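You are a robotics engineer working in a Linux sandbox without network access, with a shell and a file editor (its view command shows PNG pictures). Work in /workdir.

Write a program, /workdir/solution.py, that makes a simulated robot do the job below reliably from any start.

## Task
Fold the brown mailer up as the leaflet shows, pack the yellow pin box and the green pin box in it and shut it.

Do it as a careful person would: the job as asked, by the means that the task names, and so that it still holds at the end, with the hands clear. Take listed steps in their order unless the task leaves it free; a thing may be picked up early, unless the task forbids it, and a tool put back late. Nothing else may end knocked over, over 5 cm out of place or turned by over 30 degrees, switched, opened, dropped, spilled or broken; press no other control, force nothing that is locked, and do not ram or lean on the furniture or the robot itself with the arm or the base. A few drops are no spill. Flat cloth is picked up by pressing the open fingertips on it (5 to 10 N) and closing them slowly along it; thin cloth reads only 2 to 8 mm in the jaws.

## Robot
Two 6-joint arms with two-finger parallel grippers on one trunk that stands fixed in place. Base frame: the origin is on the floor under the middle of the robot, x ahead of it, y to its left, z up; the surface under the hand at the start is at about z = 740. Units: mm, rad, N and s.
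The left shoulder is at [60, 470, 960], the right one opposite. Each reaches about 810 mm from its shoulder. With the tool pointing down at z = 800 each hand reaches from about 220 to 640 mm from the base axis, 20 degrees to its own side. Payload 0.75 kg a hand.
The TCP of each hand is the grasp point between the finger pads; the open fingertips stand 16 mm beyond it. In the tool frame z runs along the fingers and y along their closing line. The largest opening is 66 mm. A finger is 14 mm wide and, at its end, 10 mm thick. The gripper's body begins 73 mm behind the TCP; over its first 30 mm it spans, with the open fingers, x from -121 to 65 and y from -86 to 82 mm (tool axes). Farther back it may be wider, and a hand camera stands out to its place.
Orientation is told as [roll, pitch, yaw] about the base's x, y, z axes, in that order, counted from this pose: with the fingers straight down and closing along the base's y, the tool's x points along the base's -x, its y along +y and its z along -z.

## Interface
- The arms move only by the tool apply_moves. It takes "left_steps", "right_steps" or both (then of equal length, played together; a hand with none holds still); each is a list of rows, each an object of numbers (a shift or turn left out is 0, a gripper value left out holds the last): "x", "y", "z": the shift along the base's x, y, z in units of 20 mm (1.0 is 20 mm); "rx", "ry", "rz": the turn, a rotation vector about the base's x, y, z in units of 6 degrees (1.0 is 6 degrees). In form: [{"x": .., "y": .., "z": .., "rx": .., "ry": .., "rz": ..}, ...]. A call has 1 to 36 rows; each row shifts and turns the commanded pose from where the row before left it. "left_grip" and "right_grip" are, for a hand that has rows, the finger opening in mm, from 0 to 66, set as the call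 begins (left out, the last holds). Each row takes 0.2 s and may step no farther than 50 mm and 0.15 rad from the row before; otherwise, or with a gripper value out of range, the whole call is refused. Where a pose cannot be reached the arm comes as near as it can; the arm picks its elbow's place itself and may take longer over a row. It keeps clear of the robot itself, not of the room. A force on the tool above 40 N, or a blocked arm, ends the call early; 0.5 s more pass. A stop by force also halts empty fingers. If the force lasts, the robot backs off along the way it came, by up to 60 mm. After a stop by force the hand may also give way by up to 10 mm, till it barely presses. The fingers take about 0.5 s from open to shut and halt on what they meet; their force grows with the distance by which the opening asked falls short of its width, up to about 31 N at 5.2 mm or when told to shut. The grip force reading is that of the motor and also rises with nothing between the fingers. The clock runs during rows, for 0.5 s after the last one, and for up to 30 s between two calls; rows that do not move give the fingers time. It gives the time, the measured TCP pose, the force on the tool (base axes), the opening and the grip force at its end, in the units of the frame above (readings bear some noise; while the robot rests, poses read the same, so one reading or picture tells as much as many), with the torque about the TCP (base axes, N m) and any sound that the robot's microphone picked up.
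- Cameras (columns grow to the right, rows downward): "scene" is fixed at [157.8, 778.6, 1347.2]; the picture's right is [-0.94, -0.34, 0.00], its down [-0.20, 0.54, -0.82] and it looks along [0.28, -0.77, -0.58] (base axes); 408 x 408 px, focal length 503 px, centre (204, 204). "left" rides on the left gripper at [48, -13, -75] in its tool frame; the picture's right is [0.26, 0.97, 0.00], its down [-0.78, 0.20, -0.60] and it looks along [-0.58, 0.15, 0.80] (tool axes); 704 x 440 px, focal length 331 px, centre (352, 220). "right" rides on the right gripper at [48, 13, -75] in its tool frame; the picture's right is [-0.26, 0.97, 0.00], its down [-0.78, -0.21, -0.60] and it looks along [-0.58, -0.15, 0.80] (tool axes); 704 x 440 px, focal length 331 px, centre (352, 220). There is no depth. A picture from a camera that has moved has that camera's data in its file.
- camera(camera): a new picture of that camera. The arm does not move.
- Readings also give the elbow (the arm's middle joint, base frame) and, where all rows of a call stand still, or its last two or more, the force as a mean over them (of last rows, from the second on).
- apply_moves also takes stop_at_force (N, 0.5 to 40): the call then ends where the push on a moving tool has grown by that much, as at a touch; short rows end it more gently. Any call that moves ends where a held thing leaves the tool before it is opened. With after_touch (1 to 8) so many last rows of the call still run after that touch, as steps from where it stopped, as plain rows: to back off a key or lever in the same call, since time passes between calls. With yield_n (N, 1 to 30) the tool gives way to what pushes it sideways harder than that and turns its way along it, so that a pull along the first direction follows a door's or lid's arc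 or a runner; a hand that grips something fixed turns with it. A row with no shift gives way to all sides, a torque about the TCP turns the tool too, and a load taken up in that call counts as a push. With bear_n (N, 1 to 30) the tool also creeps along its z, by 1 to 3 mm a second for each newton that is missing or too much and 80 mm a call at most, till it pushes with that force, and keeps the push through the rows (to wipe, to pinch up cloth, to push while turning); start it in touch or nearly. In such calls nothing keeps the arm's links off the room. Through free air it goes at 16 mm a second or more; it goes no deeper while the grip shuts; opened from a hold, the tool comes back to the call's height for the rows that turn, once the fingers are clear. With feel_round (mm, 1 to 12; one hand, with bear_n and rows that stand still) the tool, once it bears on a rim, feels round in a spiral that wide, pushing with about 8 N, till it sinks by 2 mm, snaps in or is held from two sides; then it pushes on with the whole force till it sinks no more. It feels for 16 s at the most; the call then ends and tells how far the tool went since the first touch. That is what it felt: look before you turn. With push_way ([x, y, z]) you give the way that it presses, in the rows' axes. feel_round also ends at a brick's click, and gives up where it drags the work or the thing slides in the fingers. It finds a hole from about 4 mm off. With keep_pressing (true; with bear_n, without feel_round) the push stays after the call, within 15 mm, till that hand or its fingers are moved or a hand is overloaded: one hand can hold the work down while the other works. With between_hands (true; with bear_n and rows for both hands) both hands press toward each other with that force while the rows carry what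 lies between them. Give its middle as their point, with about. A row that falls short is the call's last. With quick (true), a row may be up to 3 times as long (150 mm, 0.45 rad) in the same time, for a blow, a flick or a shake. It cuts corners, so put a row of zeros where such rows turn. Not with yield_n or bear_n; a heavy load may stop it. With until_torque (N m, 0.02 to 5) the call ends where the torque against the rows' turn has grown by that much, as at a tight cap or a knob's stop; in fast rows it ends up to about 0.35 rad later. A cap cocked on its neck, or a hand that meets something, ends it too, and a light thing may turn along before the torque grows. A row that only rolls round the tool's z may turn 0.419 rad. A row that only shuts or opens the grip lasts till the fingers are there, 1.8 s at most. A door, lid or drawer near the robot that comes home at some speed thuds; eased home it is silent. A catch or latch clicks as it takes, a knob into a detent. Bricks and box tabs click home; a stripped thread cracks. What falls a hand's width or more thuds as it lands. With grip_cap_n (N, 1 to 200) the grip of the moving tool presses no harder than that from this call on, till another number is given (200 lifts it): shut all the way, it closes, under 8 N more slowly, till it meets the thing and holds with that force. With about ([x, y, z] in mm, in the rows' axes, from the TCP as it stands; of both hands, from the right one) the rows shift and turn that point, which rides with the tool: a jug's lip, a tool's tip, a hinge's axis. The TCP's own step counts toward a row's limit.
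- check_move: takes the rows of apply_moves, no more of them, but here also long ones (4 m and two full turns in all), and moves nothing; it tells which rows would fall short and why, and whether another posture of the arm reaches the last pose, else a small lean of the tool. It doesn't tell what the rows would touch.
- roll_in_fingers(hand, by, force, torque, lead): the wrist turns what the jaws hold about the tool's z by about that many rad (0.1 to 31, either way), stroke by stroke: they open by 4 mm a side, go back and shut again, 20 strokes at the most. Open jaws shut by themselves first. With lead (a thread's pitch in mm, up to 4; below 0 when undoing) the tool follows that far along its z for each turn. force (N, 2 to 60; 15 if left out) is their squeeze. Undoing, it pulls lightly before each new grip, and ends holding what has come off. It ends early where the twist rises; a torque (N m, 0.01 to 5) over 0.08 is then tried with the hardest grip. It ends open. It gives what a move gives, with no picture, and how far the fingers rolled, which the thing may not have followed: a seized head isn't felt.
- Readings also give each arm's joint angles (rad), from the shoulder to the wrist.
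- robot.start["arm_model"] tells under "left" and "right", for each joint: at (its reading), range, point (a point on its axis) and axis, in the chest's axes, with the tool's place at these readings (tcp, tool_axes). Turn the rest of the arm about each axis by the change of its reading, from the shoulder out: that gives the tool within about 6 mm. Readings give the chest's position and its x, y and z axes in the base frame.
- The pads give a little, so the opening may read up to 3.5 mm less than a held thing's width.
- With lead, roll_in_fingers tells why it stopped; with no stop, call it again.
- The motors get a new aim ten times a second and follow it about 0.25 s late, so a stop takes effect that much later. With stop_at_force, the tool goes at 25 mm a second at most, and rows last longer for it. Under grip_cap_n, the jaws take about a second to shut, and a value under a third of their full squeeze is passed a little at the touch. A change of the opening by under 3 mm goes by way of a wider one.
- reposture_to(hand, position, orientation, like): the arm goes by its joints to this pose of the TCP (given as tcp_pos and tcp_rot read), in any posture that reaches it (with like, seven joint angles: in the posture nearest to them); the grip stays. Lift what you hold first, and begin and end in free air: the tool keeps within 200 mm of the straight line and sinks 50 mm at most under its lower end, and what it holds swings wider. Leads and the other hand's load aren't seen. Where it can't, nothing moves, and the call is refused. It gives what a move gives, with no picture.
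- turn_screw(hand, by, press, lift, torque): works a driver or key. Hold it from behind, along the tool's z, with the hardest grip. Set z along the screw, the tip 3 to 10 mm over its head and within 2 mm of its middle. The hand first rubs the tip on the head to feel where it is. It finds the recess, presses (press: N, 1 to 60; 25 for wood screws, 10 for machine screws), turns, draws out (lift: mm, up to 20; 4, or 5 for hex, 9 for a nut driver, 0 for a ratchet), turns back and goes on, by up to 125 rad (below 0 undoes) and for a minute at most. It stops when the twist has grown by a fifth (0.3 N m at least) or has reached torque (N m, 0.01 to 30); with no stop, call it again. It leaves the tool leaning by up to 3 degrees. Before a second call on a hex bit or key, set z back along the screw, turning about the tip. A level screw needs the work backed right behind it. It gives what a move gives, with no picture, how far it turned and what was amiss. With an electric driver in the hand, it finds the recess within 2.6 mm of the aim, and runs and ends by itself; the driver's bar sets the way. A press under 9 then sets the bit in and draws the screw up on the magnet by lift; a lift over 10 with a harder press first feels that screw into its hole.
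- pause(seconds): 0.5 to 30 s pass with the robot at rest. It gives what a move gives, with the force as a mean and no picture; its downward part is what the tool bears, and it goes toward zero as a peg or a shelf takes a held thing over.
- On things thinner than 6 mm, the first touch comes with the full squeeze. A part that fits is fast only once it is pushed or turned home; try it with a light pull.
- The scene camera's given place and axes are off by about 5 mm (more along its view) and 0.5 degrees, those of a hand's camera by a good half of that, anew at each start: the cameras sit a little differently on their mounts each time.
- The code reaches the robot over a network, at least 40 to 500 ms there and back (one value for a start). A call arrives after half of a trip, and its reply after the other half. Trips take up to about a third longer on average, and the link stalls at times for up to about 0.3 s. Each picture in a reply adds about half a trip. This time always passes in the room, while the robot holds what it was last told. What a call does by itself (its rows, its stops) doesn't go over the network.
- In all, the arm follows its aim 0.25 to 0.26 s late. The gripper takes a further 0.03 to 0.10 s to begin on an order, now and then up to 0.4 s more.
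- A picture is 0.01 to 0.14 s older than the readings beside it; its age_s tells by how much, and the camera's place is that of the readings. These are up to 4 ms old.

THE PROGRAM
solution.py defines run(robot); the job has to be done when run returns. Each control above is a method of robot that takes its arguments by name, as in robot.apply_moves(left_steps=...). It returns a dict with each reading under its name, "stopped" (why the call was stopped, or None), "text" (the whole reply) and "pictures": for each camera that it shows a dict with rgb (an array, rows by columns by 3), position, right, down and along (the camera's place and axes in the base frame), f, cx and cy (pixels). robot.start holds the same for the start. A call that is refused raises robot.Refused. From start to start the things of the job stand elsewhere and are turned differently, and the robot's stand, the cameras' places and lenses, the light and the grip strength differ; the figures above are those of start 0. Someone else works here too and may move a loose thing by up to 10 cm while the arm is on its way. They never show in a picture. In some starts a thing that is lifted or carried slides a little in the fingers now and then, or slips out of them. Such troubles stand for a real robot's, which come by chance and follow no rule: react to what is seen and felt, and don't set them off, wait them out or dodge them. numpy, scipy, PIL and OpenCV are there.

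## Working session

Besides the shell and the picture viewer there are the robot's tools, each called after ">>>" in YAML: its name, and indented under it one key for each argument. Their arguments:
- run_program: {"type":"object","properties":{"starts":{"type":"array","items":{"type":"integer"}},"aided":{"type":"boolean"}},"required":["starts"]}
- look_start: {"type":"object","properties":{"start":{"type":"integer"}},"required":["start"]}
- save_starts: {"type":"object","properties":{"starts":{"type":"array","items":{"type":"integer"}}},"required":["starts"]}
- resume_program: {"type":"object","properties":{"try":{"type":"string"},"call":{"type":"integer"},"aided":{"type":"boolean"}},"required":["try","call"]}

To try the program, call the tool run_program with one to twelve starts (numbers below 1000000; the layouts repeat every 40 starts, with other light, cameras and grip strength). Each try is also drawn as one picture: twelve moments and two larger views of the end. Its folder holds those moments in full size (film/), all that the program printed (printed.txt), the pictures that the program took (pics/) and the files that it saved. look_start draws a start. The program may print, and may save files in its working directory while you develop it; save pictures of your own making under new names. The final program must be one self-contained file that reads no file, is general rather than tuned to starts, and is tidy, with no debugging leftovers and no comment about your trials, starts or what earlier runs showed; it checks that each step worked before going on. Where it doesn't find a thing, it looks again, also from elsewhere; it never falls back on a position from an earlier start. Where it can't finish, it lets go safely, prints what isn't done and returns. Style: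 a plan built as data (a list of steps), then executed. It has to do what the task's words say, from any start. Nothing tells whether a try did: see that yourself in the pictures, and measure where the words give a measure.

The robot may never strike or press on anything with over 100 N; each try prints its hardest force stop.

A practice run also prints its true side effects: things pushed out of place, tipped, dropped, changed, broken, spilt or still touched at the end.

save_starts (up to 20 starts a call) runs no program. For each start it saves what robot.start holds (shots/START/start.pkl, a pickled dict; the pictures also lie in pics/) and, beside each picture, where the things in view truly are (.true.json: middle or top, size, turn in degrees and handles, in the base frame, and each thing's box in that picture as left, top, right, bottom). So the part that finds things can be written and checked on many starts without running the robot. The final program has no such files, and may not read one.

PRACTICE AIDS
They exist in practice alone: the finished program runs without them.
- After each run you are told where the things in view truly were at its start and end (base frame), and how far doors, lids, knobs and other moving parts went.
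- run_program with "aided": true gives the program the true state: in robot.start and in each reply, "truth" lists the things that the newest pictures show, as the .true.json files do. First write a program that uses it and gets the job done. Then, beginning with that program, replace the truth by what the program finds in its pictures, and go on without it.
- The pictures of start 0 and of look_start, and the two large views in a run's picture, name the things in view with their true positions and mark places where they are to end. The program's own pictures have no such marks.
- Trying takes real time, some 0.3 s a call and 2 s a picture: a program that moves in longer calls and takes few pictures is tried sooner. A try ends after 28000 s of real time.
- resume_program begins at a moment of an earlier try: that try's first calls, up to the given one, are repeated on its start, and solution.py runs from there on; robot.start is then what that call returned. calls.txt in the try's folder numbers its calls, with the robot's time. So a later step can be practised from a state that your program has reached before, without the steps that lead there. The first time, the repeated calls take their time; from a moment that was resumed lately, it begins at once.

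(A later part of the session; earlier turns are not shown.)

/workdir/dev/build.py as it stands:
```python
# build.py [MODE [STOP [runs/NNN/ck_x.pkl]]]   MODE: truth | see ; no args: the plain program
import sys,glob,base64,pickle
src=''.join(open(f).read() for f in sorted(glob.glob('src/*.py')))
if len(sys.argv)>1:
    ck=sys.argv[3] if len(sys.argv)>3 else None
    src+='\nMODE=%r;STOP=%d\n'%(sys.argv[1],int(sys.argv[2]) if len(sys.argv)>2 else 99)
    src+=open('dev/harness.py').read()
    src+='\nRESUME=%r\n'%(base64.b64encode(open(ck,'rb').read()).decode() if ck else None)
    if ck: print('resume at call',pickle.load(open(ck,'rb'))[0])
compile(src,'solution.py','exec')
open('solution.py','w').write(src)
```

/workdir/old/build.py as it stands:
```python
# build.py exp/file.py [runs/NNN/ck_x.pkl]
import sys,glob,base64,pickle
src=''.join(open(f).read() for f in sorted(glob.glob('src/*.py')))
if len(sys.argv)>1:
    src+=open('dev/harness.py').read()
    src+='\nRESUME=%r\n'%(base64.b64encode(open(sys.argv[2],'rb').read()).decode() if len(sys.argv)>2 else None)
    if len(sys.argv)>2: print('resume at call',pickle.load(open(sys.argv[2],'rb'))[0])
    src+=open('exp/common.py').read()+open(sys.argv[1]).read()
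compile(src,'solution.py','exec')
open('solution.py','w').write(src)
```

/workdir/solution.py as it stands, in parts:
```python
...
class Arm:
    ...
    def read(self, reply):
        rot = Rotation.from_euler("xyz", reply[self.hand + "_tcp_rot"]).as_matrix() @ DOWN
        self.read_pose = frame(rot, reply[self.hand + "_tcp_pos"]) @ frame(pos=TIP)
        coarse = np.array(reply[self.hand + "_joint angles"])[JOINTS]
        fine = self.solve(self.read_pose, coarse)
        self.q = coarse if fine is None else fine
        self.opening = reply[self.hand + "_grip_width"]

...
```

```bash
cd /workdir && python dev/build.py && wc solution.py && awk 'length>120{print FILENAME": "FNR": "length}' solution.py; python -m pyflakes solution.py 2>&1 | head; python - <<'E'
import ast,re,collections
src=open('solution.py').read()
t=ast.parse(src)
names=collections.Counter(re.findall(r'[A-Za-z_][A-Za-z_0-9]*',src))
for n in ast.walk(t):
    if isinstance(n,(ast.FunctionDef,ast.ClassDef)) and names[n.name]<2: print('unused def',n.name)
    if isinstance(n,ast.Assign):
        for tg in n.targets:
            for m in ast.walk(tg):
                if isinstance(m,ast.Name) and names[m.id]<2: print('unused',m.id)
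                if isinstance(m,ast.Attribute) and names[m.attr]<2: print('unused attr',m.attr)
    if isinstance(n,(ast.Import,ast.ImportFrom)):
        for a in n.names:
            if names[(a.asname or a.name).split('.')[0]]<2: print('unused import',a.name)
print([l for l in src.splitlines() if re.search(r'open\(|truth|pickle|print\(|save|debug',l)])
E
cp -r src old/src_071; sed -n 1,380p solution.py
```

```text
 1885 11384 89309 solution.py
python3.13: No module named pyflakes
unused def run
['            print("Stopped: %s. Not done: %s." % (trouble, "; ".join(rest.title for rest in PLAN[k:])))', '    print("The mailer is folded, packed and shut.")']
"""Folds a flat mailer blank into a box, packs two pin boxes in it and shuts it.

PLAN, at the end of this file, lists the steps. A jointed model of the mailer is fitted to the hand cameras' pictures
after each of them, and a step is taken up again until it is seen to be done. Lengths are in mm and forces in N;
angles are in degrees, except for the arms' joints and in rotation vectors.
"""

import re
from collections import namedtuple
from contextlib import suppress
from functools import lru_cache, partial
from itertools import chain, product

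import cv2
import numpy as np
from scipy import ndimage
from scipy.spatial.transform import Rotation

HANDS = ("left", "right")
CAMERAS = ("scene", *HANDS)
SIDE = {"left": 1, "right": -1}
OTHER = {"left": "right", "right": "left"}
DOWN = np.diag([-1.0, 1.0, -1.0])   # tool axes with the fingers straight down
TIP = np.array([0.0, 0.0, 15.0])    # middle between the fingertips' ends, in the tool frame
JOINTS = [0, 1, 3, 4, 5, 6]         # the readings list a seventh joint that never moves
UP = np.array([0.0, 0.0, 1.0])


class Trouble(Exception):
    """A step cannot be carried out, or did not work."""


# ------------------------------------------------------------------ geometry

def vec(*values):
    return np.array(values, float)


def unit(v):
    return np.asarray(v, float) / np.linalg.norm(v)


def skew(a):
    return np.array([[0, -a[2], a[1]], [a[2], 0, -a[0]], [-a[1], a[0], 0]], float)


def turn(rotvec):
    return cv2.Rodrigues(np.asarray(rotvec, float))[0]


def rotvec(rot):
    return Rotation.from_matrix(rot).as_rotvec()


def rot_x(deg):
    return turn([np.radians(deg), 0, 0])


def rot_y(deg):
    return turn([0, np.radians(deg), 0])


def rot_z(deg):
    return turn([0, 0, np.radians(deg)])


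def orthonormal(m):
    u, _, v = np.linalg.svd(m)
    return u @ v


def frame(rot=None, pos=(0, 0, 0)):
    """A 4 x 4 pose."""
    t = np.eye(4)
    if rot is not None:
        t[:3, :3] = rot
    t[:3, 3] = pos
    return t


def inverse(t):
    return frame(t[:3, :3].T, -t[:3, :3].T @ t[:3, 3])


def apply(t, points):
    return np.asarray(points, float) @ t[:3, :3].T + t[:3, 3]


def gap(a, b):
    """The shift and the rotation vector that lead from pose a to pose b."""
    return np.r_[b[:3, 3] - a[:3, 3], rotvec(b[:3, :3] @ a[:3, :3].T)]


def moved(t, step):
    return frame(turn(step[3:]) @ t[:3, :3], t[:3, 3] + step[:3])


def heading(t):
    return np.degrees(np.arctan2(t[1, 0], t[0, 0]))


def cosd(deg):
    return np.cos(np.radians(deg))


def sind(deg):
    return np.sin(np.radians(deg))


# ------------------------------------------------------------------ one arm

class Arm:
    """Kinematics of one arm, its reading errors, and the commands that cancel its friction and sag.

    All poses are those of the point between the fingertips' ends, with the tool's axes.
    """

    MASSES = ((1, 0.79, 1, 2, 0.7), (2, 0.32, 2, 4, 0.35), (3, 0.41, 2, 4, 0.85), (4, 0.72, 4, 5, 0.9))
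    STIFFNESS = np.array([220, 260, 600, 55, 220, 40]) * 1000.0    # N mm per rad
    LOADED = np.array([0, 0.27, 0.4, 0, 0, 0])      # growth of each joint's friction per N m that it bears
    LOWER = np.array([-3.0, -1.75, 0.2, -3.0, -1.78, -3.0])
    UPPER = np.array([3.0, 1.18, 3.05, 3.0, 2.15, 3.0])

    def __init__(self, start, hand):
        model = start["arm_model"][hand]
        chest = frame(np.array(start["chest axes"]).T, start["chest position"])
        self.hand = hand
        self.home = np.array(model["at"])[JOINTS]
        self.points = apply(chest, np.array(model["point"])[JOINTS])
        self.axes = np.array([unit(chest[:3, :3] @ model["axis"][j]) for j in JOINTS])
        self.tool = chest @ frame(orthonormal(np.array(model["tool_axes"]).T), model["tcp"]) @ frame(pos=TIP)
        self.offset = np.zeros(6)       # true minus read joint angles
        self.mount = np.eye(4)          # correction of the hand camera's pose in the tool frame
        self.read(start)
        self.goal = self.q.copy()       # where the joints were last meant to be
        self.aim = self.forward(self.q)[0]      # the sum of all rows sent so far
        self.slip = np.zeros(6)         # which way each joint's friction is loaded, -1 to 1
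        self.push = np.zeros(3)         # the force that the fingertips are to put on what they touch
        self.last = self.aim, np.zeros(6)       # pose and error after the last move through free air
        # Servo model, learnt on the way: offset of the aim (6), friction band (6), sag per N m (6).
        self.servo = np.r_[0, 0, 9, np.radians([-0.85 * SIDE[hand], -0.7, 0]),
                           np.radians([0.12, 0.44, 0.24, 0.22, 0.25, 0.15]), np.radians([0, 0.2, 0.07, 0.3, 0.6, 0])]
        self.aim_doubt = np.r_[3, 3, 5, np.radians([0.5, 0.5, 0.3])] ** 2
        self.servo_cov = np.diag(np.r_[self.aim_doubt, np.radians([0.04, 0.09, 0.07, 0.06, 0.06, 0.06]) ** 2,
                                       np.radians([0, 0.05, 0.05, 0.3, 0.3, 0]) ** 2])

    def forward(self, q):
        """Pose, Jacobian and the joints' places for joint angles q."""
        rot, pos = np.eye(3), np.zeros(3)
        points, axes = np.empty((6, 3)), np.empty((6, 3))
        for j in range(6):
            points[j], axes[j] = rot @ self.points[j] + pos, rot @ self.axes[j]
            rot = rot @ turn(self.axes[j] * (q[j] - self.home[j]))
            pos = points[j] - rot @ self.points[j]
        pose = frame(rot, pos) @ self.tool
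        return pose, np.vstack([np.cross(axes, pose[:3, 3] - points).T, axes.T]), points

    def solve(self, pose, seed):
        """Joint angles near the seed that give the pose, or None."""
        q = np.array(seed, float)
        for _ in range(40):
            now, jac, _ = self.forward(q)
            error = gap(now, pose)
            if abs(error[:3]).max() < 0.05 and abs(error[3:]).max() < 3e-4:
                return q
            step = np.linalg.lstsq(jac, error, rcond=None)[0]
            q += step * min(1.0, 0.35 / abs(step).max())
        return None

    def joints_for(self, pose, seed):
        """The readings at which the hand truly has this pose, or None if it is out of reach."""
        q = self.solve(pose, seed + self.offset)
        if q is None or (q - self.offset < self.LOWER).any() or (q - self.offset > self.UPPER).any():
            return None
        return q - self.offset

    def read(self, reply):
        rot = Rotation.from_euler("xyz", reply[self.hand + "_tcp_rot"]).as_matrix() @ DOWN
        self.read_pose = frame(rot, reply[self.hand + "_tcp_pos"]) @ frame(pos=TIP)
        coarse = np.array(reply[self.hand + "_joint angles"])[JOINTS]
        fine = self.solve(self.read_pose, coarse)
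        self.q = coarse if fine is None else fine
        self.opening = reply[self.hand + "_grip_width"]

    @property
    def pose(self):
        """Where the hand truly is."""
        return self.forward(self.q + self.offset)[0]

    @property
    def goal_pose(self):
        return self.forward(self.goal + self.offset)[0]

    def _loads(self, q):
        """Pose, Jacobian, the arm's weight on each joint (N m) and the factor by which its friction has grown."""
        pose, jac, points = self.forward(q)
        load = np.zeros(6)
        for link, mass, a, b, share in self.MASSES:
            arms = points[a] + share * (points[b] - points[a]) - points[:link + 1]
            load[:link + 1] += (np.cross(arms, [0, 0, -0.00981 * mass]) * jac[3:, :link + 1].T).sum(1)
        return pose, jac, load, 1 + self.LOADED * abs(load - self.push @ jac[:3] / 1000)

    def _lead_terms(self, q):
        """How far the aim must lead the joints at q, as a linear map of the servo model."""
        pose, jac, load, friction = self._loads(q)
        carried = np.eye(6)
        carried[3:, 3:] = pose[:3, :3] @ self.tool[:3, :3].T
        return pose, np.c_[-carried, jac * self.slip * friction, -jac * load], jac

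    def rows_for(self, path):
        """Rows that take the joints along the path."""
        rows = []
        tcp = frame(pos=-TIP)
        for q in path:
            self.slip = np.clip(self.slip + (q - self.goal) / 0.0006, -1, 1)
            self.goal = q
            pose, terms, jac = self._lead_terms(q)
            aim = moved(pose, terms @ self.servo + jac @ (self.push @ jac[:3] / self.STIFFNESS))
            step = gap(self.aim @ tcp, aim @ tcp)
            step *= min(1.0, 49 / max(np.linalg.norm(step[:3]), 1e-9), 0.148 / max(np.linalg.norm(step[3:]), 1e-9))
            self.aim = moved(self.aim @ tcp, step) @ frame(pos=TIP)
            rows.append(dict(zip(("x", "y", "z", "rx", "ry", "rz"),
                                 map(float, np.r_[step[:3] / 20, np.degrees(step[3:]) / 6]))))
        return rows

    def learn(self, before):
        """Update the servo model after a move through free air."""
        pose, terms, _ = self._lead_terms(self.q)
        sliding = (self.q - before) * self.slip > 0.002
        surprise = gap(pose, self.aim) - terms @ self.servo
        # The same large error at two places far apart is no obstacle: the controller has moved its aim.
        jumped = (np.linalg.norm((pose - self.last[0])[:3, 3]) > 40
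                  and np.linalg.norm(surprise[:3]) > 8 + np.linalg.norm((surprise - self.last[1])[:3]))
        self.last = pose, surprise
        self.servo_cov[:6, :6] += np.diag(self.aim_doubt) * (50 if jumped else 0.01)
        noise = np.diag(np.r_[0.8, 0.8, 0.8, 0.003, 0.003, 0.003] ** 2)
        doubt = terms[:, 6:12] * self.servo[6:12] * np.where(sliding, 0.2, 1.2)
        noise += doubt @ doubt.T
        spread = terms @ self.servo_cov @ terms.T + noise
        spread *= max(1.0, surprise @ np.linalg.solve(spread, surprise) / 12)
        gain = self.servo_cov @ terms.T @ np.linalg.inv(spread)
        self.servo += gain @ surprise
        self.servo_cov -= gain @ terms @ self.servo_cov

    def lose_aim(self):
        """The controller has set its aim so that the arm stays where it stands."""
        self.goal, self.slip = self.q.copy(), np.zeros(6)
        self.servo[:6] = 0
        pose, terms, _ = self._lead_terms(self.q)
        self.aim = moved(pose, 0.85 * terms @ self.servo)
        self.servo_cov[:6], self.servo_cov[:, :6] = 0, 0
        self.servo_cov[:6, :6] = np.diag(self.aim_doubt) * 20


# ------------------------------------------------------------------ both hands

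# Corners of the gripper's rail and of the things mounted beside it, in the fingertip frame.
GRIPPER_BODY = np.array([(x, y * side, -back) for side in (1, -1) for x, y, backs in (
    (-33, 86, (88, 120)), (25, 86, (88, 120)), (-119, 27, (107, 155)), (65, 26, (84, 110))) for back in backs])


class Hands:
    """Moves the two hands along paths of true poses and takes pictures."""

    def __init__(self, robot):
        self.robot = robot
        self.arms = {hand: Arm(robot.start, hand) for hand in HANDS}
        self.reply = robot.start
        self.clicks = 0
        self.casts = {}     # the card's tint in each camera
        self.first_views = [View(robot.start["pictures"][name], self.arms, name, self.casts) for name in CAMERAS]

    def _call(self, **arguments):
        """Send rows and take in the reply. Returns why the call was stopped, if it was."""
        self.reply = self.robot.apply_moves(**arguments)
        self.clicks += str(self.reply.get("heard", "")).count("click")
        short = [key for key in self.reply if "out of reach" in key]
        stopped = self.reply["stopped"] or (short[0] if short else "")
        for hand, arm in self.arms.items():
            arm.read(self.reply)
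            if stopped and ("left the tool" not in stopped or hand + "_steps" in arguments):
                arm.lose_aim()
        return stopped

    def _send(self, paths, free, **options):
        before = {hand: self.arms[hand].q for hand in paths}
        stopped = self._call(**{hand + "_steps": self.arms[hand].rows_for(path) for hand, path in paths.items()},
                             **options)
        if "left the tool" in stopped:      # card sliding between the fingers counts as that
            row = int(re.search(r"row (\d+)", stopped)[1])
            self._send({hand: path[row - 1:] for hand, path in paths.items()}, free, **options)
        elif stopped:
            raise Trouble("a move was stopped: " + stopped)
        else:
            for hand in set(free) & set(paths):
                self.arms[hand].learn(before[hand])

    def trace(self, ways, step, seeds=None):
        """Joint paths, of equal length, along straight pieces through each hand's poses."""
        paths = {hand: [] for hand in ways}
        seeds = dict(seeds or {hand: self.arms[hand].goal for hand in ways})
        last = {hand: self.arms[hand].forward(seeds[hand] + self.arms[hand].offset)[0] for hand in ways}
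        for k in range(max(map(len, ways.values()))):
            gaps = {hand: gap(last[hand], way[min(k, len(way) - 1)]) for hand, way in ways.items()}
            count = max(max(np.linalg.norm(g[:3]) / step, np.linalg.norm(g[3:]) / min(0.11, 0.015 * step))
                        for g in gaps.values())
            count = max(1, int(np.ceil(count - 0.05)))
            for hand, g in gaps.items():
                for share in np.arange(1, count + 1) / count:
                    q = self.arms[hand].joints_for(moved(last[hand], g * share), seeds[hand])
                    if q is None or abs(q - seeds[hand]).max() > 0.7:
                        raise Trouble("the %s hand cannot reach a place that it needs" % hand)
                    paths[hand].append(q)
                    seeds[hand] = q
                last[hand] = moved(last[hand], g)
        return paths

    def play(self, paths, free=(), grips=None, **options):
        options.update({hand + "_grip": float(width) for hand, width in (grips or {}).items()})
        length = len(next(iter(paths.values())))
        calls = -(-length // 36)
        for k in range(calls):
            part = slice(k * length // calls, (k + 1) * length // calls)
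            self._send({hand: path[part] for hand, path in paths.items()}, free, **options)

    def move(self, ways, step=25, touching=(), push=None, grips=None, settle=None, **options):
        """Move each hand through its poses, step mm a row. Hands that are touching something keep their push."""
        ways = {hand: way if isinstance(way, list) else [way] for hand, way in ways.items()}
        push = push or {}
        free = [hand for hand in ways if hand not in touching and hand not in push]
        for hand in ways:
            self.arms[hand].push = np.array(push.get(hand, (0, 0, 0)), float)
            if hand not in touching:
                self.arms[hand].goal = self.arms[hand].q.copy()
        self.play(self.trace(ways, step), free, grips, **options)
        for _ in range(3 if settle else 0):
            off = [hand for hand in free if np.linalg.norm(gap(self.arms[hand].pose, ways[hand][-1])[:3]) > settle]
            if not off:
                break
            self.move({hand: ways[hand][-1] for hand in off}, step=2)

    def bear(self, hand, force):
        """Lean on what the hand touches or holds, without moving it."""
        arm = self.arms[hand]
        arm.push = np.array(force, float)
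        arm.slip = np.clip(arm.slip + arm.push @ arm.forward(arm.goal)[1][:3] / 200, -1, 1)
        self.play({hand: [arm.goal] * 2})

    def ease(self, hand):
        """Rise a little for as long as the hand bears hard on something."""
        for _ in range(3):
            if self.reply[hand + "_force"][2] > 14:
                self.move({hand: frame(pos=1.5 * UP) @ self.arms[hand].pose}, step=2)

    def grip(self, grips, **options):
        """Set the openings while the hands stand still."""
        for hand, width in grips.items():
            options.update({hand + "_steps": [{"x": 0.0}], hand + "_grip": float(width)})
        if "left the tool" in self._call(**options):
            self._call(**options)

    def reaches(self, hand, way, spare=0.1):
        """Whether the hand can follow these poses, with some range to spare and clear of the robot's own frame."""
        try:
            path = np.array(self.trace({hand: way}, 40)[hand])
        except Trouble:
            return False
        arm = self.arms[hand]
        body = np.vstack([apply(arm.forward(q + arm.offset)[0], GRIPPER_BODY) for q in path])
        return (np.minimum(path - arm.LOWER, arm.UPPER - path).min() > spare
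                and not ((body[:, 0] < 195) & (body[:, 2] < 848)).any())

    def wait(self, seconds):
        self.robot.pause(seconds=seconds)

    def look(self, name):
        return View(self.robot.camera(camera=name)["pictures"][name], self.arms, name, self.casts)


# ------------------------------------------------------------------ pictures
```

View /workdir/start0/pics/000_scene.png

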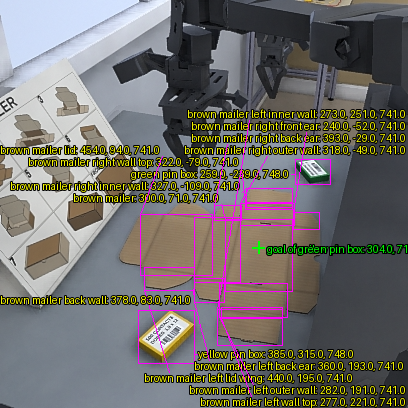

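>>> run_program:
  starts: [81,85,89,94,98,102,106,110,113,117]

```text
start 81: the program ran to its end; ended at 842 s after 409 calls; force stops 0; side effects: none; picture: runs/072_start81/film.png
truly, at the start (base frame, mm): brown mailer middle [317.0, -20.0, 741.0], turned -116.0 degrees; yellow pin box middle [271.0, 232.0, 748.0], turned 172.0 degrees; brown mailer inside top [321.0, -22.0, 743.0], turned -116.0 degrees; green pin box middle [450.0, -363.0, 748.0], turned 158.0 degrees; brown mailer left inner wall middle [396.0, 144.0, 741.0], turned to -0.0 degrees (shut 90.0, open 0.0); brown mailer left wall top middle [383.0, 117.0, 741.0], turned to -0.0 degrees (shut 90.0, open 0.0); brown mailer left outer wall middle [370.0, 89.0, 741.0], turned to -0.0 degrees (shut 90.0, open 0.0); brown mailer left back ear middle [436.0, 47.0, 741.0], turned to 0.0 degrees (shut 90.0, open 0.0); brown mailer left front ear middle [296.0, 115.0, 741.0], turned to -0.0 degrees (shut 90.0, open 0.0); brown mailer left lid wing middle [503.0, 3.0, 741.0], turned to 0.0 degrees (shut 90.0, open 0.0); brown mailer right lid wing middle [414.0, -180.0, 741.0], turned to 0.0 degrees (shut 90.0, open 0.0); brown mailer back wall middle [388.0, -54.0, 741.0], turned to -0.0 degrees (shut 90.0, open 0.0); brown mailer front wall middle [246.0, 14.0, 741.0], turned to 0.0 degrees (shut 90.0, open 0.0); brown mailer right back ear middle [338.0, -155.0, 741.0], turned to 0.0 degrees (shut 90.0, open 0.0); brown mailer lid middle [458.0, -88.0, 741.0], turned to -0.0 degrees (shut 90.0, open 0.0); brown mailer tuck flap middle [524.0, -120.0, 741.0], turned to -0.0 degrees (shut 90.0, open 0.0)
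truly, at the end (base frame, mm): brown mailer middle [352.0, -24.0, 741.0], turned -87.0 degrees; brown mailer right wall top middle [356.0, -114.0, 797.0], turned to 79.3 degrees (shut 90.0, open 0.0); brown mailer left wall top middle [347.0, 66.0, 797.0], turned to 79.7 degrees (shut 90.0, open 0.0); brown mailer right outer wall middle [357.0, -117.0, 769.0], turned to 89.6 degrees (shut 90.0, open 0.0); brown mailer right inner wall middle [356.0, -110.0, 771.0], turned to 99.8 degrees (shut 90.0, open 0.0); brown mailer left outer wall middle [347.0, 70.0, 769.0], turned to 89.6 degrees (shut 90.0, open 0.0); brown mailer left inner wall middle [347.0, 63.0, 771.0], turned to 99.4 degrees (shut 90.0, open 0.0); brown mailer lid middle [352.0, -24.0, 794.0], turned to 91.3 degrees (shut 90.0, open 0.0); brown mailer front wall middle [300.0, -26.0, 769.0], turned to 89.0 degrees (shut 90.0, open 0.0); brown mailer back wall middle [403.0, -21.0, 769.0], turned to 91.4 degrees (shut 90.0, open 0.0); leaflet middle [708.0, -21.0, 873.0], turned -89.0 degrees
truly, parts that move: brown mailer left inner wall turns from 90 (shut) to 0 (open) degrees: -0 at the start, -0 to 114.5 on the way, 99.4 at the end; brown mailer left wall top turns from 90 (shut) to 0 (open) degrees: -0 at the start, -0 to 98.7 on the way, 79.7 at the end; brown mailer left outer wall turns from 90 (shut) to 0 (open) degrees: -0 at the start, -0.1 to 90.6 on the way, 89.6 at the end; brown mailer left back ear turns from 90 (shut) to 0 (open) degrees: 0 at the start, -43.7 to 172 on the way, 89.5 at the end; brown mailer left front ear turns from 90 (shut) to 0 (open) degrees: -0 at the start, -38.9 to 172 on the way, 89.4 at the end; brown mailer left lid wing turns from 90 (shut) to 0 (open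) degrees: 0 at the start, -26.9 to 172 on the way, 99.9 at the end; brown mailer right lid wing turns from 90 (shut) to 0 (open) degrees: 0 at the start, -32.1 to 172 on the way, 99.9 at the end; brown mailer back wall turns from 90 (shut) to 0 (open) degrees: -0 at the start, -0 to 150.6 on the way, 91.4 at the end
The mailer is folded, packed and shut.

start 85: the program ran to its end; ended at 768 s after 430 calls; force stops 0; side effects: none; picture: runs/072_start85/film.png
truly, at the start (base frame, mm): brown mailer middle [283.0, -135.0, 741.0], turned -68.0 degrees; yellow pin box middle [443.0, 101.0, 748.0], turned -19.0 degrees; brown mailer inside top [287.0, -133.0, 743.0], turned -68.0 degrees; green pin box middle [271.0, -427.0, 748.0], turned -149.0 degrees; brown mailer left back ear middle [313.0, -2.0, 741.0], turned to 0.0 degrees (shut 90.0, open 0.0); brown mailer left lid wing middle [390.0, 19.0, 741.0], turned to 0.0 degrees (shut 90.0, open 0.0); brown mailer back wall middle [357.0, -105.0, 741.0], turned to -0.0 degrees (shut 90.0, open 0.0); brown mailer lid middle [428.0, -76.0, 741.0], turned to -0.0 degrees (shut 90.0, open 0.0); brown mailer left outer wall middle [238.0, -23.0, 741.0], turned to -0.0 degrees (shut 90.0, open 0.0); brown mailer left wall top middle [226.0, 6.0, 741.0], turned to -0.0 degrees (shut 90.0, open 0.0); brown mailer left inner wall middle [215.0, 33.0, 741.0], turned to -0.0 degrees (shut 90.0, open 0.0); brown mailer tuck flap middle [496.0, -48.0, 741.0], turned to -0.0 degrees (shut 90.0, open 0.0); brown mailer right lid wing middle [467.0, -170.0, 741.0], turned to 0.0 degrees (shut 90.0, open 0.0); brown mailer right back ear middle [398.0, -210.0, 741.0], turned to 0.0 degrees (shut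 90.0, open 0.0); brown mailer front wall middle [211.0, -165.0, 741.0], turned to 0.0 degrees (shut 90.0, open 0.0); brown mailer right inner wall middle [352.0, -303.0, 741.0], turned to -0.0 degrees (shut 90.0, open 0.0)
truly, at the end (base frame, mm): brown mailer middle [354.0, -17.0, 741.0], turned -85.0 degrees; brown mailer right wall top middle [361.0, -107.0, 797.0], turned to 80.1 degrees (shut 90.0, open 0.0); brown mailer left wall top middle [347.0, 73.0, 797.0], turned to 80.0 degrees (shut 90.0, open 0.0); brown mailer left outer wall middle [346.0, 76.0, 769.0], turned to 89.6 degrees (shut 90.0, open 0.0); brown mailer right outer wall middle [361.0, -110.0, 769.0], turned to 89.6 degrees (shut 90.0, open 0.0); brown mailer right inner wall middle [361.0, -103.0, 771.0], turned to 99.0 degrees (shut 90.0, open 0.0); brown mailer left inner wall middle [347.0, 69.0, 771.0], turned to 99.1 degrees (shut 90.0, open 0.0); brown mailer left lid wing middle [348.0, 61.0, 775.0], turned to 100.6 degrees (shut 90.0, open 0.0); brown mailer lid middle [354.0, -17.0, 794.0], turned to 91.3 degrees (shut 90.0, open 0.0); brown mailer front wall middle [302.0, -21.0, 769.0], turned to 89.0 degrees (shut 90.0, open 0.0); brown mailer tuck flap middle [305.0, -21.0, 768.0], turned to 88.3 degrees (shut 90.0, open 0.0); brown mailer back wall middle [404.0, -13.0, 769.0], turned to 91.4 degrees (shut 90.0, open 0.0); leaflet middle [703.0, -97.0, 873.0], turned -90.0 degrees
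truly, parts that move: brown mailer left back ear turns from 90 (shut) to 0 (open) degrees: 0 at the start, -41.4 to 172 on the way, 89.5 at the end; brown mailer left lid wing turns from 90 (shut) to 0 (open) degrees: 0 at the start, -32.7 to 172 on the way, 100.6 at the end; brown mailer back wall turns from 90 (shut) to 0 (open) degrees: -0 at the start, -0 to 150 on the way, 91.4 at the end; brown mailer lid turns from 90 (shut) to 0 (open) degrees: -0 at the start, -21.5 to 91.3 on the way, 91.3 at the end; brown mailer left outer wall turns from 90 (shut) to 0 (open) degrees: -0 at the start, -0.1 to 90.6 on the way, 89.6 at the end; brown mailer left wall top turns from 90 (shut) to 0 (open) degrees: -0 at the start, -0 to 98.8 on the way, 80 at the end; brown mailer left inner wall turns from 90 (shut) to 0 (open) degrees: -0 at the start, -0.1 to 115.3 on the way, 99.1 at the end; brown mailer tuck flap turns from 90 (shut) to 0 (open) degrees: -0 at the start, -0 to 116.9 on the way, 88.3 at the end
The mailer is folded, packed and shut.

start 89: the program ran to its end; ended at 776 s after 451 calls; force stops 0; side effects: none; picture: runs/072_start89/film.png
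truly, at the start (base frame, mm): brown mailer middle [344.0, 20.0, 741.0], turned -123.0 degrees; yellow pin box middle [304.0, 279.0, 748.0], turned -94.0 degrees; brown mailer inside top [347.0, 18.0, 743.0], turned -123.0 degrees; green pin box middle [282.0, -373.0, 748.0], turned -61.0 degrees; brown mailer right back ear middle [347.0, -116.0, 741.0], turned to 0.0 degrees (shut 90.0, open 0.0); brown mailer front wall middle [278.0, 63.0, 741.0], turned to 0.0 degrees (shut 90.0, open 0.0); brown mailer right inner wall middle [244.0, -132.0, 741.0], turned to -0.0 degrees (shut 90.0, open 0.0); brown mailer right wall top middle [261.0, -107.0, 741.0], turned to -0.0 degrees (shut 90.0, open 0.0); brown mailer right outer wall middle [278.0, -81.0, 741.0], turned to -0.0 degrees (shut 90.0, open 0.0); brown mailer left front ear middle [341.0, 156.0, 741.0], turned to -0.0 degrees (shut 90.0, open 0.0); brown mailer right lid wing middle [420.0, -151.0, 741.0], turned to 0.0 degrees (shut 90.0, open 0.0); brown mailer left outer wall middle [410.0, 121.0, 741.0], turned to -0.0 degrees (shut 90.0, open 0.0); brown mailer right front ear middle [218.0, -31.0, 741.0], turned to -0.0 degrees (shut 90.0, open 0.0); brown mailer left wall top middle [427.0, 147.0, 741.0], turned to -0.0 degrees (shut 90.0, open 0.0); brown mailer back wall middle [410.0, -23.0, 741.0], turned to -0.0 degrees (shut 90.0, open 0.0); brown mailer lid middle [475.0, -66.0, 741.0], turned to -0.0 degrees (shut 90.0, open 0.0)
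truly, at the end (base frame, mm): brown mailer middle [355.0, -24.0, 741.0], turned -88.0 degrees; brown mailer right wall top middle [357.0, -114.0, 797.0], turned to 78.4 degrees (shut 90.0, open 0.0); brown mailer left wall top middle [352.0, 66.0, 797.0], turned to 80.7 degrees (shut 90.0, open 0.0); brown mailer right outer wall middle [357.0, -118.0, 769.0], turned to 89.6 degrees (shut 90.0, open 0.0); brown mailer right inner wall middle [357.0, -111.0, 771.0], turned to 100.7 degrees (shut 90.0, open 0.0); brown mailer left outer wall middle [352.0, 69.0, 769.0], turned to 89.6 degrees (shut 90.0, open 0.0); brown mailer left inner wall middle [352.0, 62.0, 771.0], turned to 98.4 degrees (shut 90.0, open 0.0); brown mailer lid middle [355.0, -24.0, 794.0], turned to 91.2 degrees (shut 90.0, open 0.0); brown mailer front wall middle [303.0, -26.0, 769.0], turned to 89.1 degrees (shut 90.0, open 0.0); brown mailer back wall middle [405.0, -23.0, 769.0], turned to 91.4 degrees (shut 90.0, open 0.0); leaflet middle [703.0, -33.0, 873.0], turned -89.0 degrees
truly, parts that move: brown mailer right back ear turns from 90 (shut) to 0 (open) degrees: 0 at the start, -16 to 172 on the way, 89.5 at the end; brown mailer front wall turns from 90 (shut) to 0 (open) degrees: 0 at the start, 0 to 146.4 on the way, 89.1 at the end; brown mailer right inner wall turns from 90 (shut) to 0 (open) degrees: -0 at the start, -0.1 to 112.3 on the way, 100.7 at the end; brown mailer right wall top turns from 90 (shut) to 0 (open) degrees: -0 at the start, -0.1 to 90.4 on the way, 78.4 at the end; brown mailer right outer wall turns from 90 (shut) to 0 (open) degrees: -0 at the start, -0.1 to 90.5 on the way, 89.6 at the end; brown mailer left front ear turns from 90 (shut) to 0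 (open) degrees: -0 at the start, -34.8 to 172 on the way, 89.4 at the end; brown mailer right lid wing turns from 90 (shut) to 0 (open) degrees: 0 at the start, -30.4 to 172 on the way, 99.5 at the end; brown mailer left outer wall turns from 90 (shut) to 0 (open) degrees: -0 at the start, -0.1 to 90.5 on the way, 89.6 at the end
The mailer is folded, packed and shut.

start 94: the program ran to its end; ended at 256 s after 125 calls; force stops 0; side effects: none; picture: runs/072_start94/film.png
truly, at the start (base frame, mm): brown mailer middle [411.0, 76.0, 741.0], turned -39.0 degrees; yellow pin box middle [302.0, 333.0, 748.0], turned -161.0 degrees; brown mailer inside top [413.0, 79.0, 743.0], turned -39.0 degrees; green pin box middle [596.0, -169.0, 748.0], turned -3.0 degrees; brown mailer left lid wing middle [431.0, 262.0, 741.0], turned to 0.0 degrees (shut 90.0, open 0.0); brown mailer tuck flap middle [556.0, 254.0, 741.0], turned to -0.0 degrees (shut 90.0, open 0.0); brown mailer lid middle [509.0, 197.0, 741.0], turned to -0.0 degrees (shut 90.0, open 0.0); brown mailer left back ear middle [373.0, 207.0, 741.0], turned to 0.0 degrees (shut 90.0, open 0.0); leaflet middle [707.0, 349.0, 873.0], turned -44.0 degrees; brown mailer back wall middle [461.0, 137.0, 741.0], turned to -0.0 degrees (shut 90.0, open 0.0); brown mailer left outer wall middle [317.0, 152.0, 741.0], turned to -0.0 degrees (shut 90.0, open 0.0); brown mailer left wall top middle [293.0, 172.0, 741.0], turned to -0.0 degrees (shut 90.0, open 0.0); brown mailer left inner wall middle [270.0, 191.0, 741.0], turned to -0.0 degrees (shut 90.0, open 0.0); brown mailer right lid wing middle [589.0, 133.0, 741.0], turned to 0.0 degrees (shut 90.0, open 0.0); brown mailer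 right back ear middle [547.0, 65.0, 741.0], turned to 0.0 degrees (shut 90.0, open 0.0); brown mailer left front ear middle [275.0, 87.0, 741.0], turned to -0.0 degrees (shut 90.0, open 0.0)
truly, at the end (base frame, mm): brown mailer middle [303.0, 107.0, 742.0], turned -69.0 degrees; yellow pin box middle [313.0, 369.0, 748.0], turned 179.0 degrees; brown mailer inside top [307.0, 108.0, 743.0], turned -69.0 degrees; green pin box middle [596.0, -169.0, 748.0], turned -3.0 degrees; brown mailer left lid wing middle [367.0, 240.0, 831.0], turned to -0.5 degrees (shut 90.0, open 0.0); brown mailer left back ear middle [324.0, 235.0, 764.0], turned to 1.4 degrees (shut 90.0, open 0.0); brown mailer left inner wall middle [239.0, 277.0, 742.0], turned to -0.0 degrees (shut 90.0, open 0.0); brown mailer left wall top middle [249.0, 249.0, 742.0], turned to 0.2 degrees (shut 90.0, open 0.0); brown mailer left outer wall middle [260.0, 220.0, 742.0], turned to -0.0 degrees (shut 90.0, open 0.0); brown mailer right inner wall middle [368.0, -63.0, 742.0], turned to 0.1 degrees (shut 90.0, open 0.0); brown mailer right front ear middle [271.0, -26.0, 742.0], turned to -0.2 degrees (shut 90.0, open 0.0); brown mailer right wall top middle [357.0, -35.0, 742.0], turned to -0.1 degrees (shut 90.0, open 0.0); brown mailer lid middle [403.0, 144.0, 831.0], turned to 1.0 degrees (shut 90.0, open 0.0); brown mailer tuck flap middle [438.0, 158.0, 894.0], turned to 0.1 degrees (shut 90.0, open 0.0); brown mailer right outer wall middle [346.0, -6.0, 742.0], turned to 0.4 degrees (shut 90.0, open 0.0); brown mailer left front ear middle [191.0, 184.0, 742.0], turned to 0.1 degrees (shut 90.0, open 0.0)
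truly, parts that move: brown mailer left lid wing turns from 90 (shut) to 0 (open) degrees: 0 at the start, -38 to 42.8 on the way, -0.5 at the end; brown mailer tuck flap turns from 90 (shut) to 0 (open) degrees: -0 at the start, -0 to 0.1 on the way, 0.1 at the end; brown mailer lid turns from 90 (shut) to 0 (open) degrees: -0 at the start, -7.5 to 5.6 on the way, 1 at the end; brown mailer left back ear turns from 90 (shut) to 0 (open) degrees: 0 at the start, 0 to 1.4 on the way, 1.4 at the end; brown mailer back wall turns from 90 (shut) to 0 (open) degrees: -0 at the start, -0.1 to 108.1 on the way, 58.3 at the end; brown mailer left outer wall turns from 90 (shut) to 0 (open) degrees: -0 at the start, -0.1 to -0 on the way, -0 at the end; brown mailer left wall top turns from 90 (shut) to 0 (open) degrees: -0 at the start, -0 to 0.8 on the way, 0.2 at the end; brown mailer left inner wall turns from 90 (shut) to 0 (open) degrees: -0 at the start, -0 to -0 on the way, -0 at the end
Stopped: the mailer lies out of reach. Not done: fold the back wall up; fold the front wall up; fold the left back ear in; fold the right back ear in; fold the left front ear in; fold the right front ear in; roll the right side wall in; roll the left side wall in; pack the yellow pin box; pack the green pin box; bend the tuck flap; bend the left wing; bend the right wing; set the front wall upright; tuck the lid in; press the lid home.

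start 98: the program ran to its end; ended at 797 s after 400 calls; force stops 0; side effects: none; picture: runs/072_start98/film.png
truly, at the start (base frame, mm): brown mailer middle [360.0, 20.0, 741.0], turned -94.0 degrees; yellow pin box middle [376.0, 303.0, 748.0], turned -162.0 degrees; brown mailer inside top [364.0, 20.0, 743.0], turned -94.0 degrees; green pin box middle [511.0, -268.0, 748.0], turned -114.0 degrees; brown mailer right outer wall middle [351.0, -100.0, 741.0], turned to -0.0 degrees (shut 90.0, open 0.0); brown mailer right wall top middle [349.0, -131.0, 741.0], turned to -0.0 degrees (shut 90.0, open 0.0); brown mailer right inner wall middle [347.0, -161.0, 741.0], turned to -0.0 degrees (shut 90.0, open 0.0); brown mailer right front ear middle [274.0, -86.0, 741.0], turned to -0.0 degrees (shut 90.0, open 0.0); brown mailer right back ear middle [429.0, -97.0, 741.0], turned to 0.0 degrees (shut 90.0, open 0.0); brown mailer front wall middle [282.0, 26.0, 741.0], turned to 0.0 degrees (shut 90.0, open 0.0); brown mailer left inner wall middle [374.0, 202.0, 741.0], turned to -0.0 degrees (shut 90.0, open 0.0); brown mailer back wall middle [439.0, 15.0, 741.0], turned to -0.0 degrees (shut 90.0, open 0.0); brown mailer left wall top middle [372.0, 172.0, 741.0], turned to -0.0 degrees (shut 90.0, open 0.0); brown mailer left outer wall middle [369.0, 141.0, 741.0], turned to -0.0 degrees (shut 90.0, open 0.0); brown mailer right lid wing middle [509.0, -93.0, 741.0], turned to 0.0 degrees (shut 90.0, open 0.0); brown mailer left front ear middle [291.0, 138.0, 741.0], turned to -0.0 degrees (shut 90.0, open 0.0)
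truly, at the end (base frame, mm): brown mailer middle [362.0, -23.0, 741.0], turned -87.0 degrees; brown mailer right wall top middle [366.0, -113.0, 797.0], turned to 79.6 degrees (shut 90.0, open 0.0); brown mailer left wall top middle [358.0, 67.0, 797.0], turned to 79.6 degrees (shut 90.0, open 0.0); brown mailer right outer wall middle [366.0, -116.0, 769.0], turned to 89.6 degrees (shut 90.0, open 0.0); brown mailer left outer wall middle [358.0, 70.0, 769.0], turned to 89.6 degrees (shut 90.0, open 0.0); brown mailer right inner wall middle [366.0, -109.0, 771.0], turned to 99.5 degrees (shut 90.0, open 0.0); brown mailer left inner wall middle [358.0, 63.0, 771.0], turned to 99.5 degrees (shut 90.0, open 0.0); brown mailer lid middle [362.0, -23.0, 795.0], turned to 90.2 degrees (shut 90.0, open 0.0); brown mailer tuck flap middle [313.0, -25.0, 770.0], turned to 89.4 degrees (shut 90.0, open 0.0); brown mailer front wall middle [310.0, -25.0, 769.0], turned to 89.0 degrees (shut 90.0, open 0.0); brown mailer back wall middle [413.0, -21.0, 769.0], turned to 91.4 degrees (shut 90.0, open 0.0); leaflet middle [712.0, 113.0, 873.0], turned -90.0 degrees
truly, parts that move: brown mailer right outer wall turns from 90 (shut) to 0 (open) degrees: -0 at the start, -0.1 to 90.5 on the way, 89.6 at the end; brown mailer right wall top turns from 90 (shut) to 0 (open) degrees: -0 at the start, -0 to 98.9 on the way, 79.6 at the end; brown mailer right inner wall turns from 90 (shut) to 0 (open) degrees: -0 at the start, -0 to 114.3 on the way, 99.5 at the end; brown mailer right front ear turns from 90 (shut) to 0 (open) degrees: -0 at the start, -27.9 to 172 on the way, 89.4 at the end; brown mailer right back ear turns from 90 (shut) to 0 (open) degrees: 0 at the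 start, -32.3 to 172 on the way, 89.5 at the end; brown mailer front wall turns from 90 (shut) to 0 (open) degrees: 0 at the start, 0 to 146.9 on the way, 89 at the end; brown mailer left inner wall turns from 90 (shut) to 0 (open) degrees: -0 at the start, -0 to 113.9 on the way, 99.5 at the end; brown mailer back wall turns from 90 (shut) to 0 (open) degrees: -0 at the start, -0 to 147.4 on the way, 91.4 at the end
The mailer is folded, packed and shut.

start 102: the program ran to its end; ended at 780 s after 403 calls; force stops 0; side effects: none; picture: runs/072_start102/film.png
truly, at the start (base frame, mm): brown mailer middle [380.0, -181.0, 741.0], turned -102.0 degrees; yellow pin box middle [381.0, 190.0, 748.0], turned -129.0 degrees; brown mailer inside top [384.0, -182.0, 743.0], turned -102.0 degrees; green pin box middle [576.0, -444.0, 748.0], turned 150.0 degrees; brown mailer left inner wall middle [419.0, -4.0, 741.0], turned to -0.0 degrees (shut 90.0, open 0.0); brown mailer left front ear middle [328.0, -55.0, 741.0], turned to -0.0 degrees (shut 90.0, open 0.0); brown mailer left wall top middle [412.0, -33.0, 741.0], turned to -0.0 degrees (shut 90.0, open 0.0); brown mailer left outer wall middle [406.0, -63.0, 741.0], turned to -0.0 degrees (shut 90.0, open 0.0); brown mailer right inner wall middle [342.0, -359.0, 741.0], turned to -0.0 degrees (shut 90.0, open 0.0); brown mailer right wall top middle [348.0, -330.0, 741.0], turned to -0.0 degrees (shut 90.0, open 0.0); brown mailer right outer wall middle [355.0, -300.0, 741.0], turned to -0.0 degrees (shut 90.0, open 0.0); brown mailer left back ear middle [480.0, -88.0, 741.0], turned to 0.0 degrees (shut 90.0, open 0.0); brown mailer right front ear middle [281.0, -275.0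, 741.0], turned to -0.0 degrees (shut 90.0, open 0.0); brown mailer front wall middle [303.0, -165.0, 741.0], turned to 0.0 degrees (shut 90.0, open 0.0); brown mailer right back ear middle [432.0, -308.0, 741.0], turned to 0.0 degrees (shut 90.0, open 0.0); brown mailer back wall middle [458.0, -198.0, 741.0], turned to -0.0 degrees (shut 90.0, open 0.0)
truly, at the end (base frame, mm): brown mailer middle [356.0, -13.0, 741.0], turned -86.0 degrees; brown mailer left wall top middle [350.0, 77.0, 797.0], turned to 79.2 degrees (shut 90.0, open 0.0); brown mailer right wall top middle [362.0, -103.0, 797.0], turned to 80.0 degrees (shut 90.0, open 0.0); brown mailer left outer wall middle [350.0, 80.0, 769.0], turned to 89.6 degrees (shut 90.0, open 0.0); brown mailer right outer wall middle [363.0, -106.0, 769.0], turned to 89.6 degrees (shut 90.0, open 0.0); brown mailer left inner wall middle [350.0, 73.0, 771.0], turned to 99.9 degrees (shut 90.0, open 0.0); brown mailer right inner wall middle [362.0, -99.0, 771.0], turned to 99.1 degrees (shut 90.0, open 0.0); brown mailer lid middle [357.0, -13.0, 795.0], turned to 90.2 degrees (shut 90.0, open 0.0); brown mailer tuck flap middle [307.0, -16.0, 770.0], turned to 89.4 degrees (shut 90.0, open 0.0); brown mailer front wall middle [304.0, -16.0, 769.0], turned to 89.0 degrees (shut 90.0, open 0.0); brown mailer back wall middle [407.0, -9.0, 769.0], turned to 91.4 degrees (shut 90.0, open 0.0); leaflet middle [752.0, -137.0, 873.0], turned -87.0 degrees
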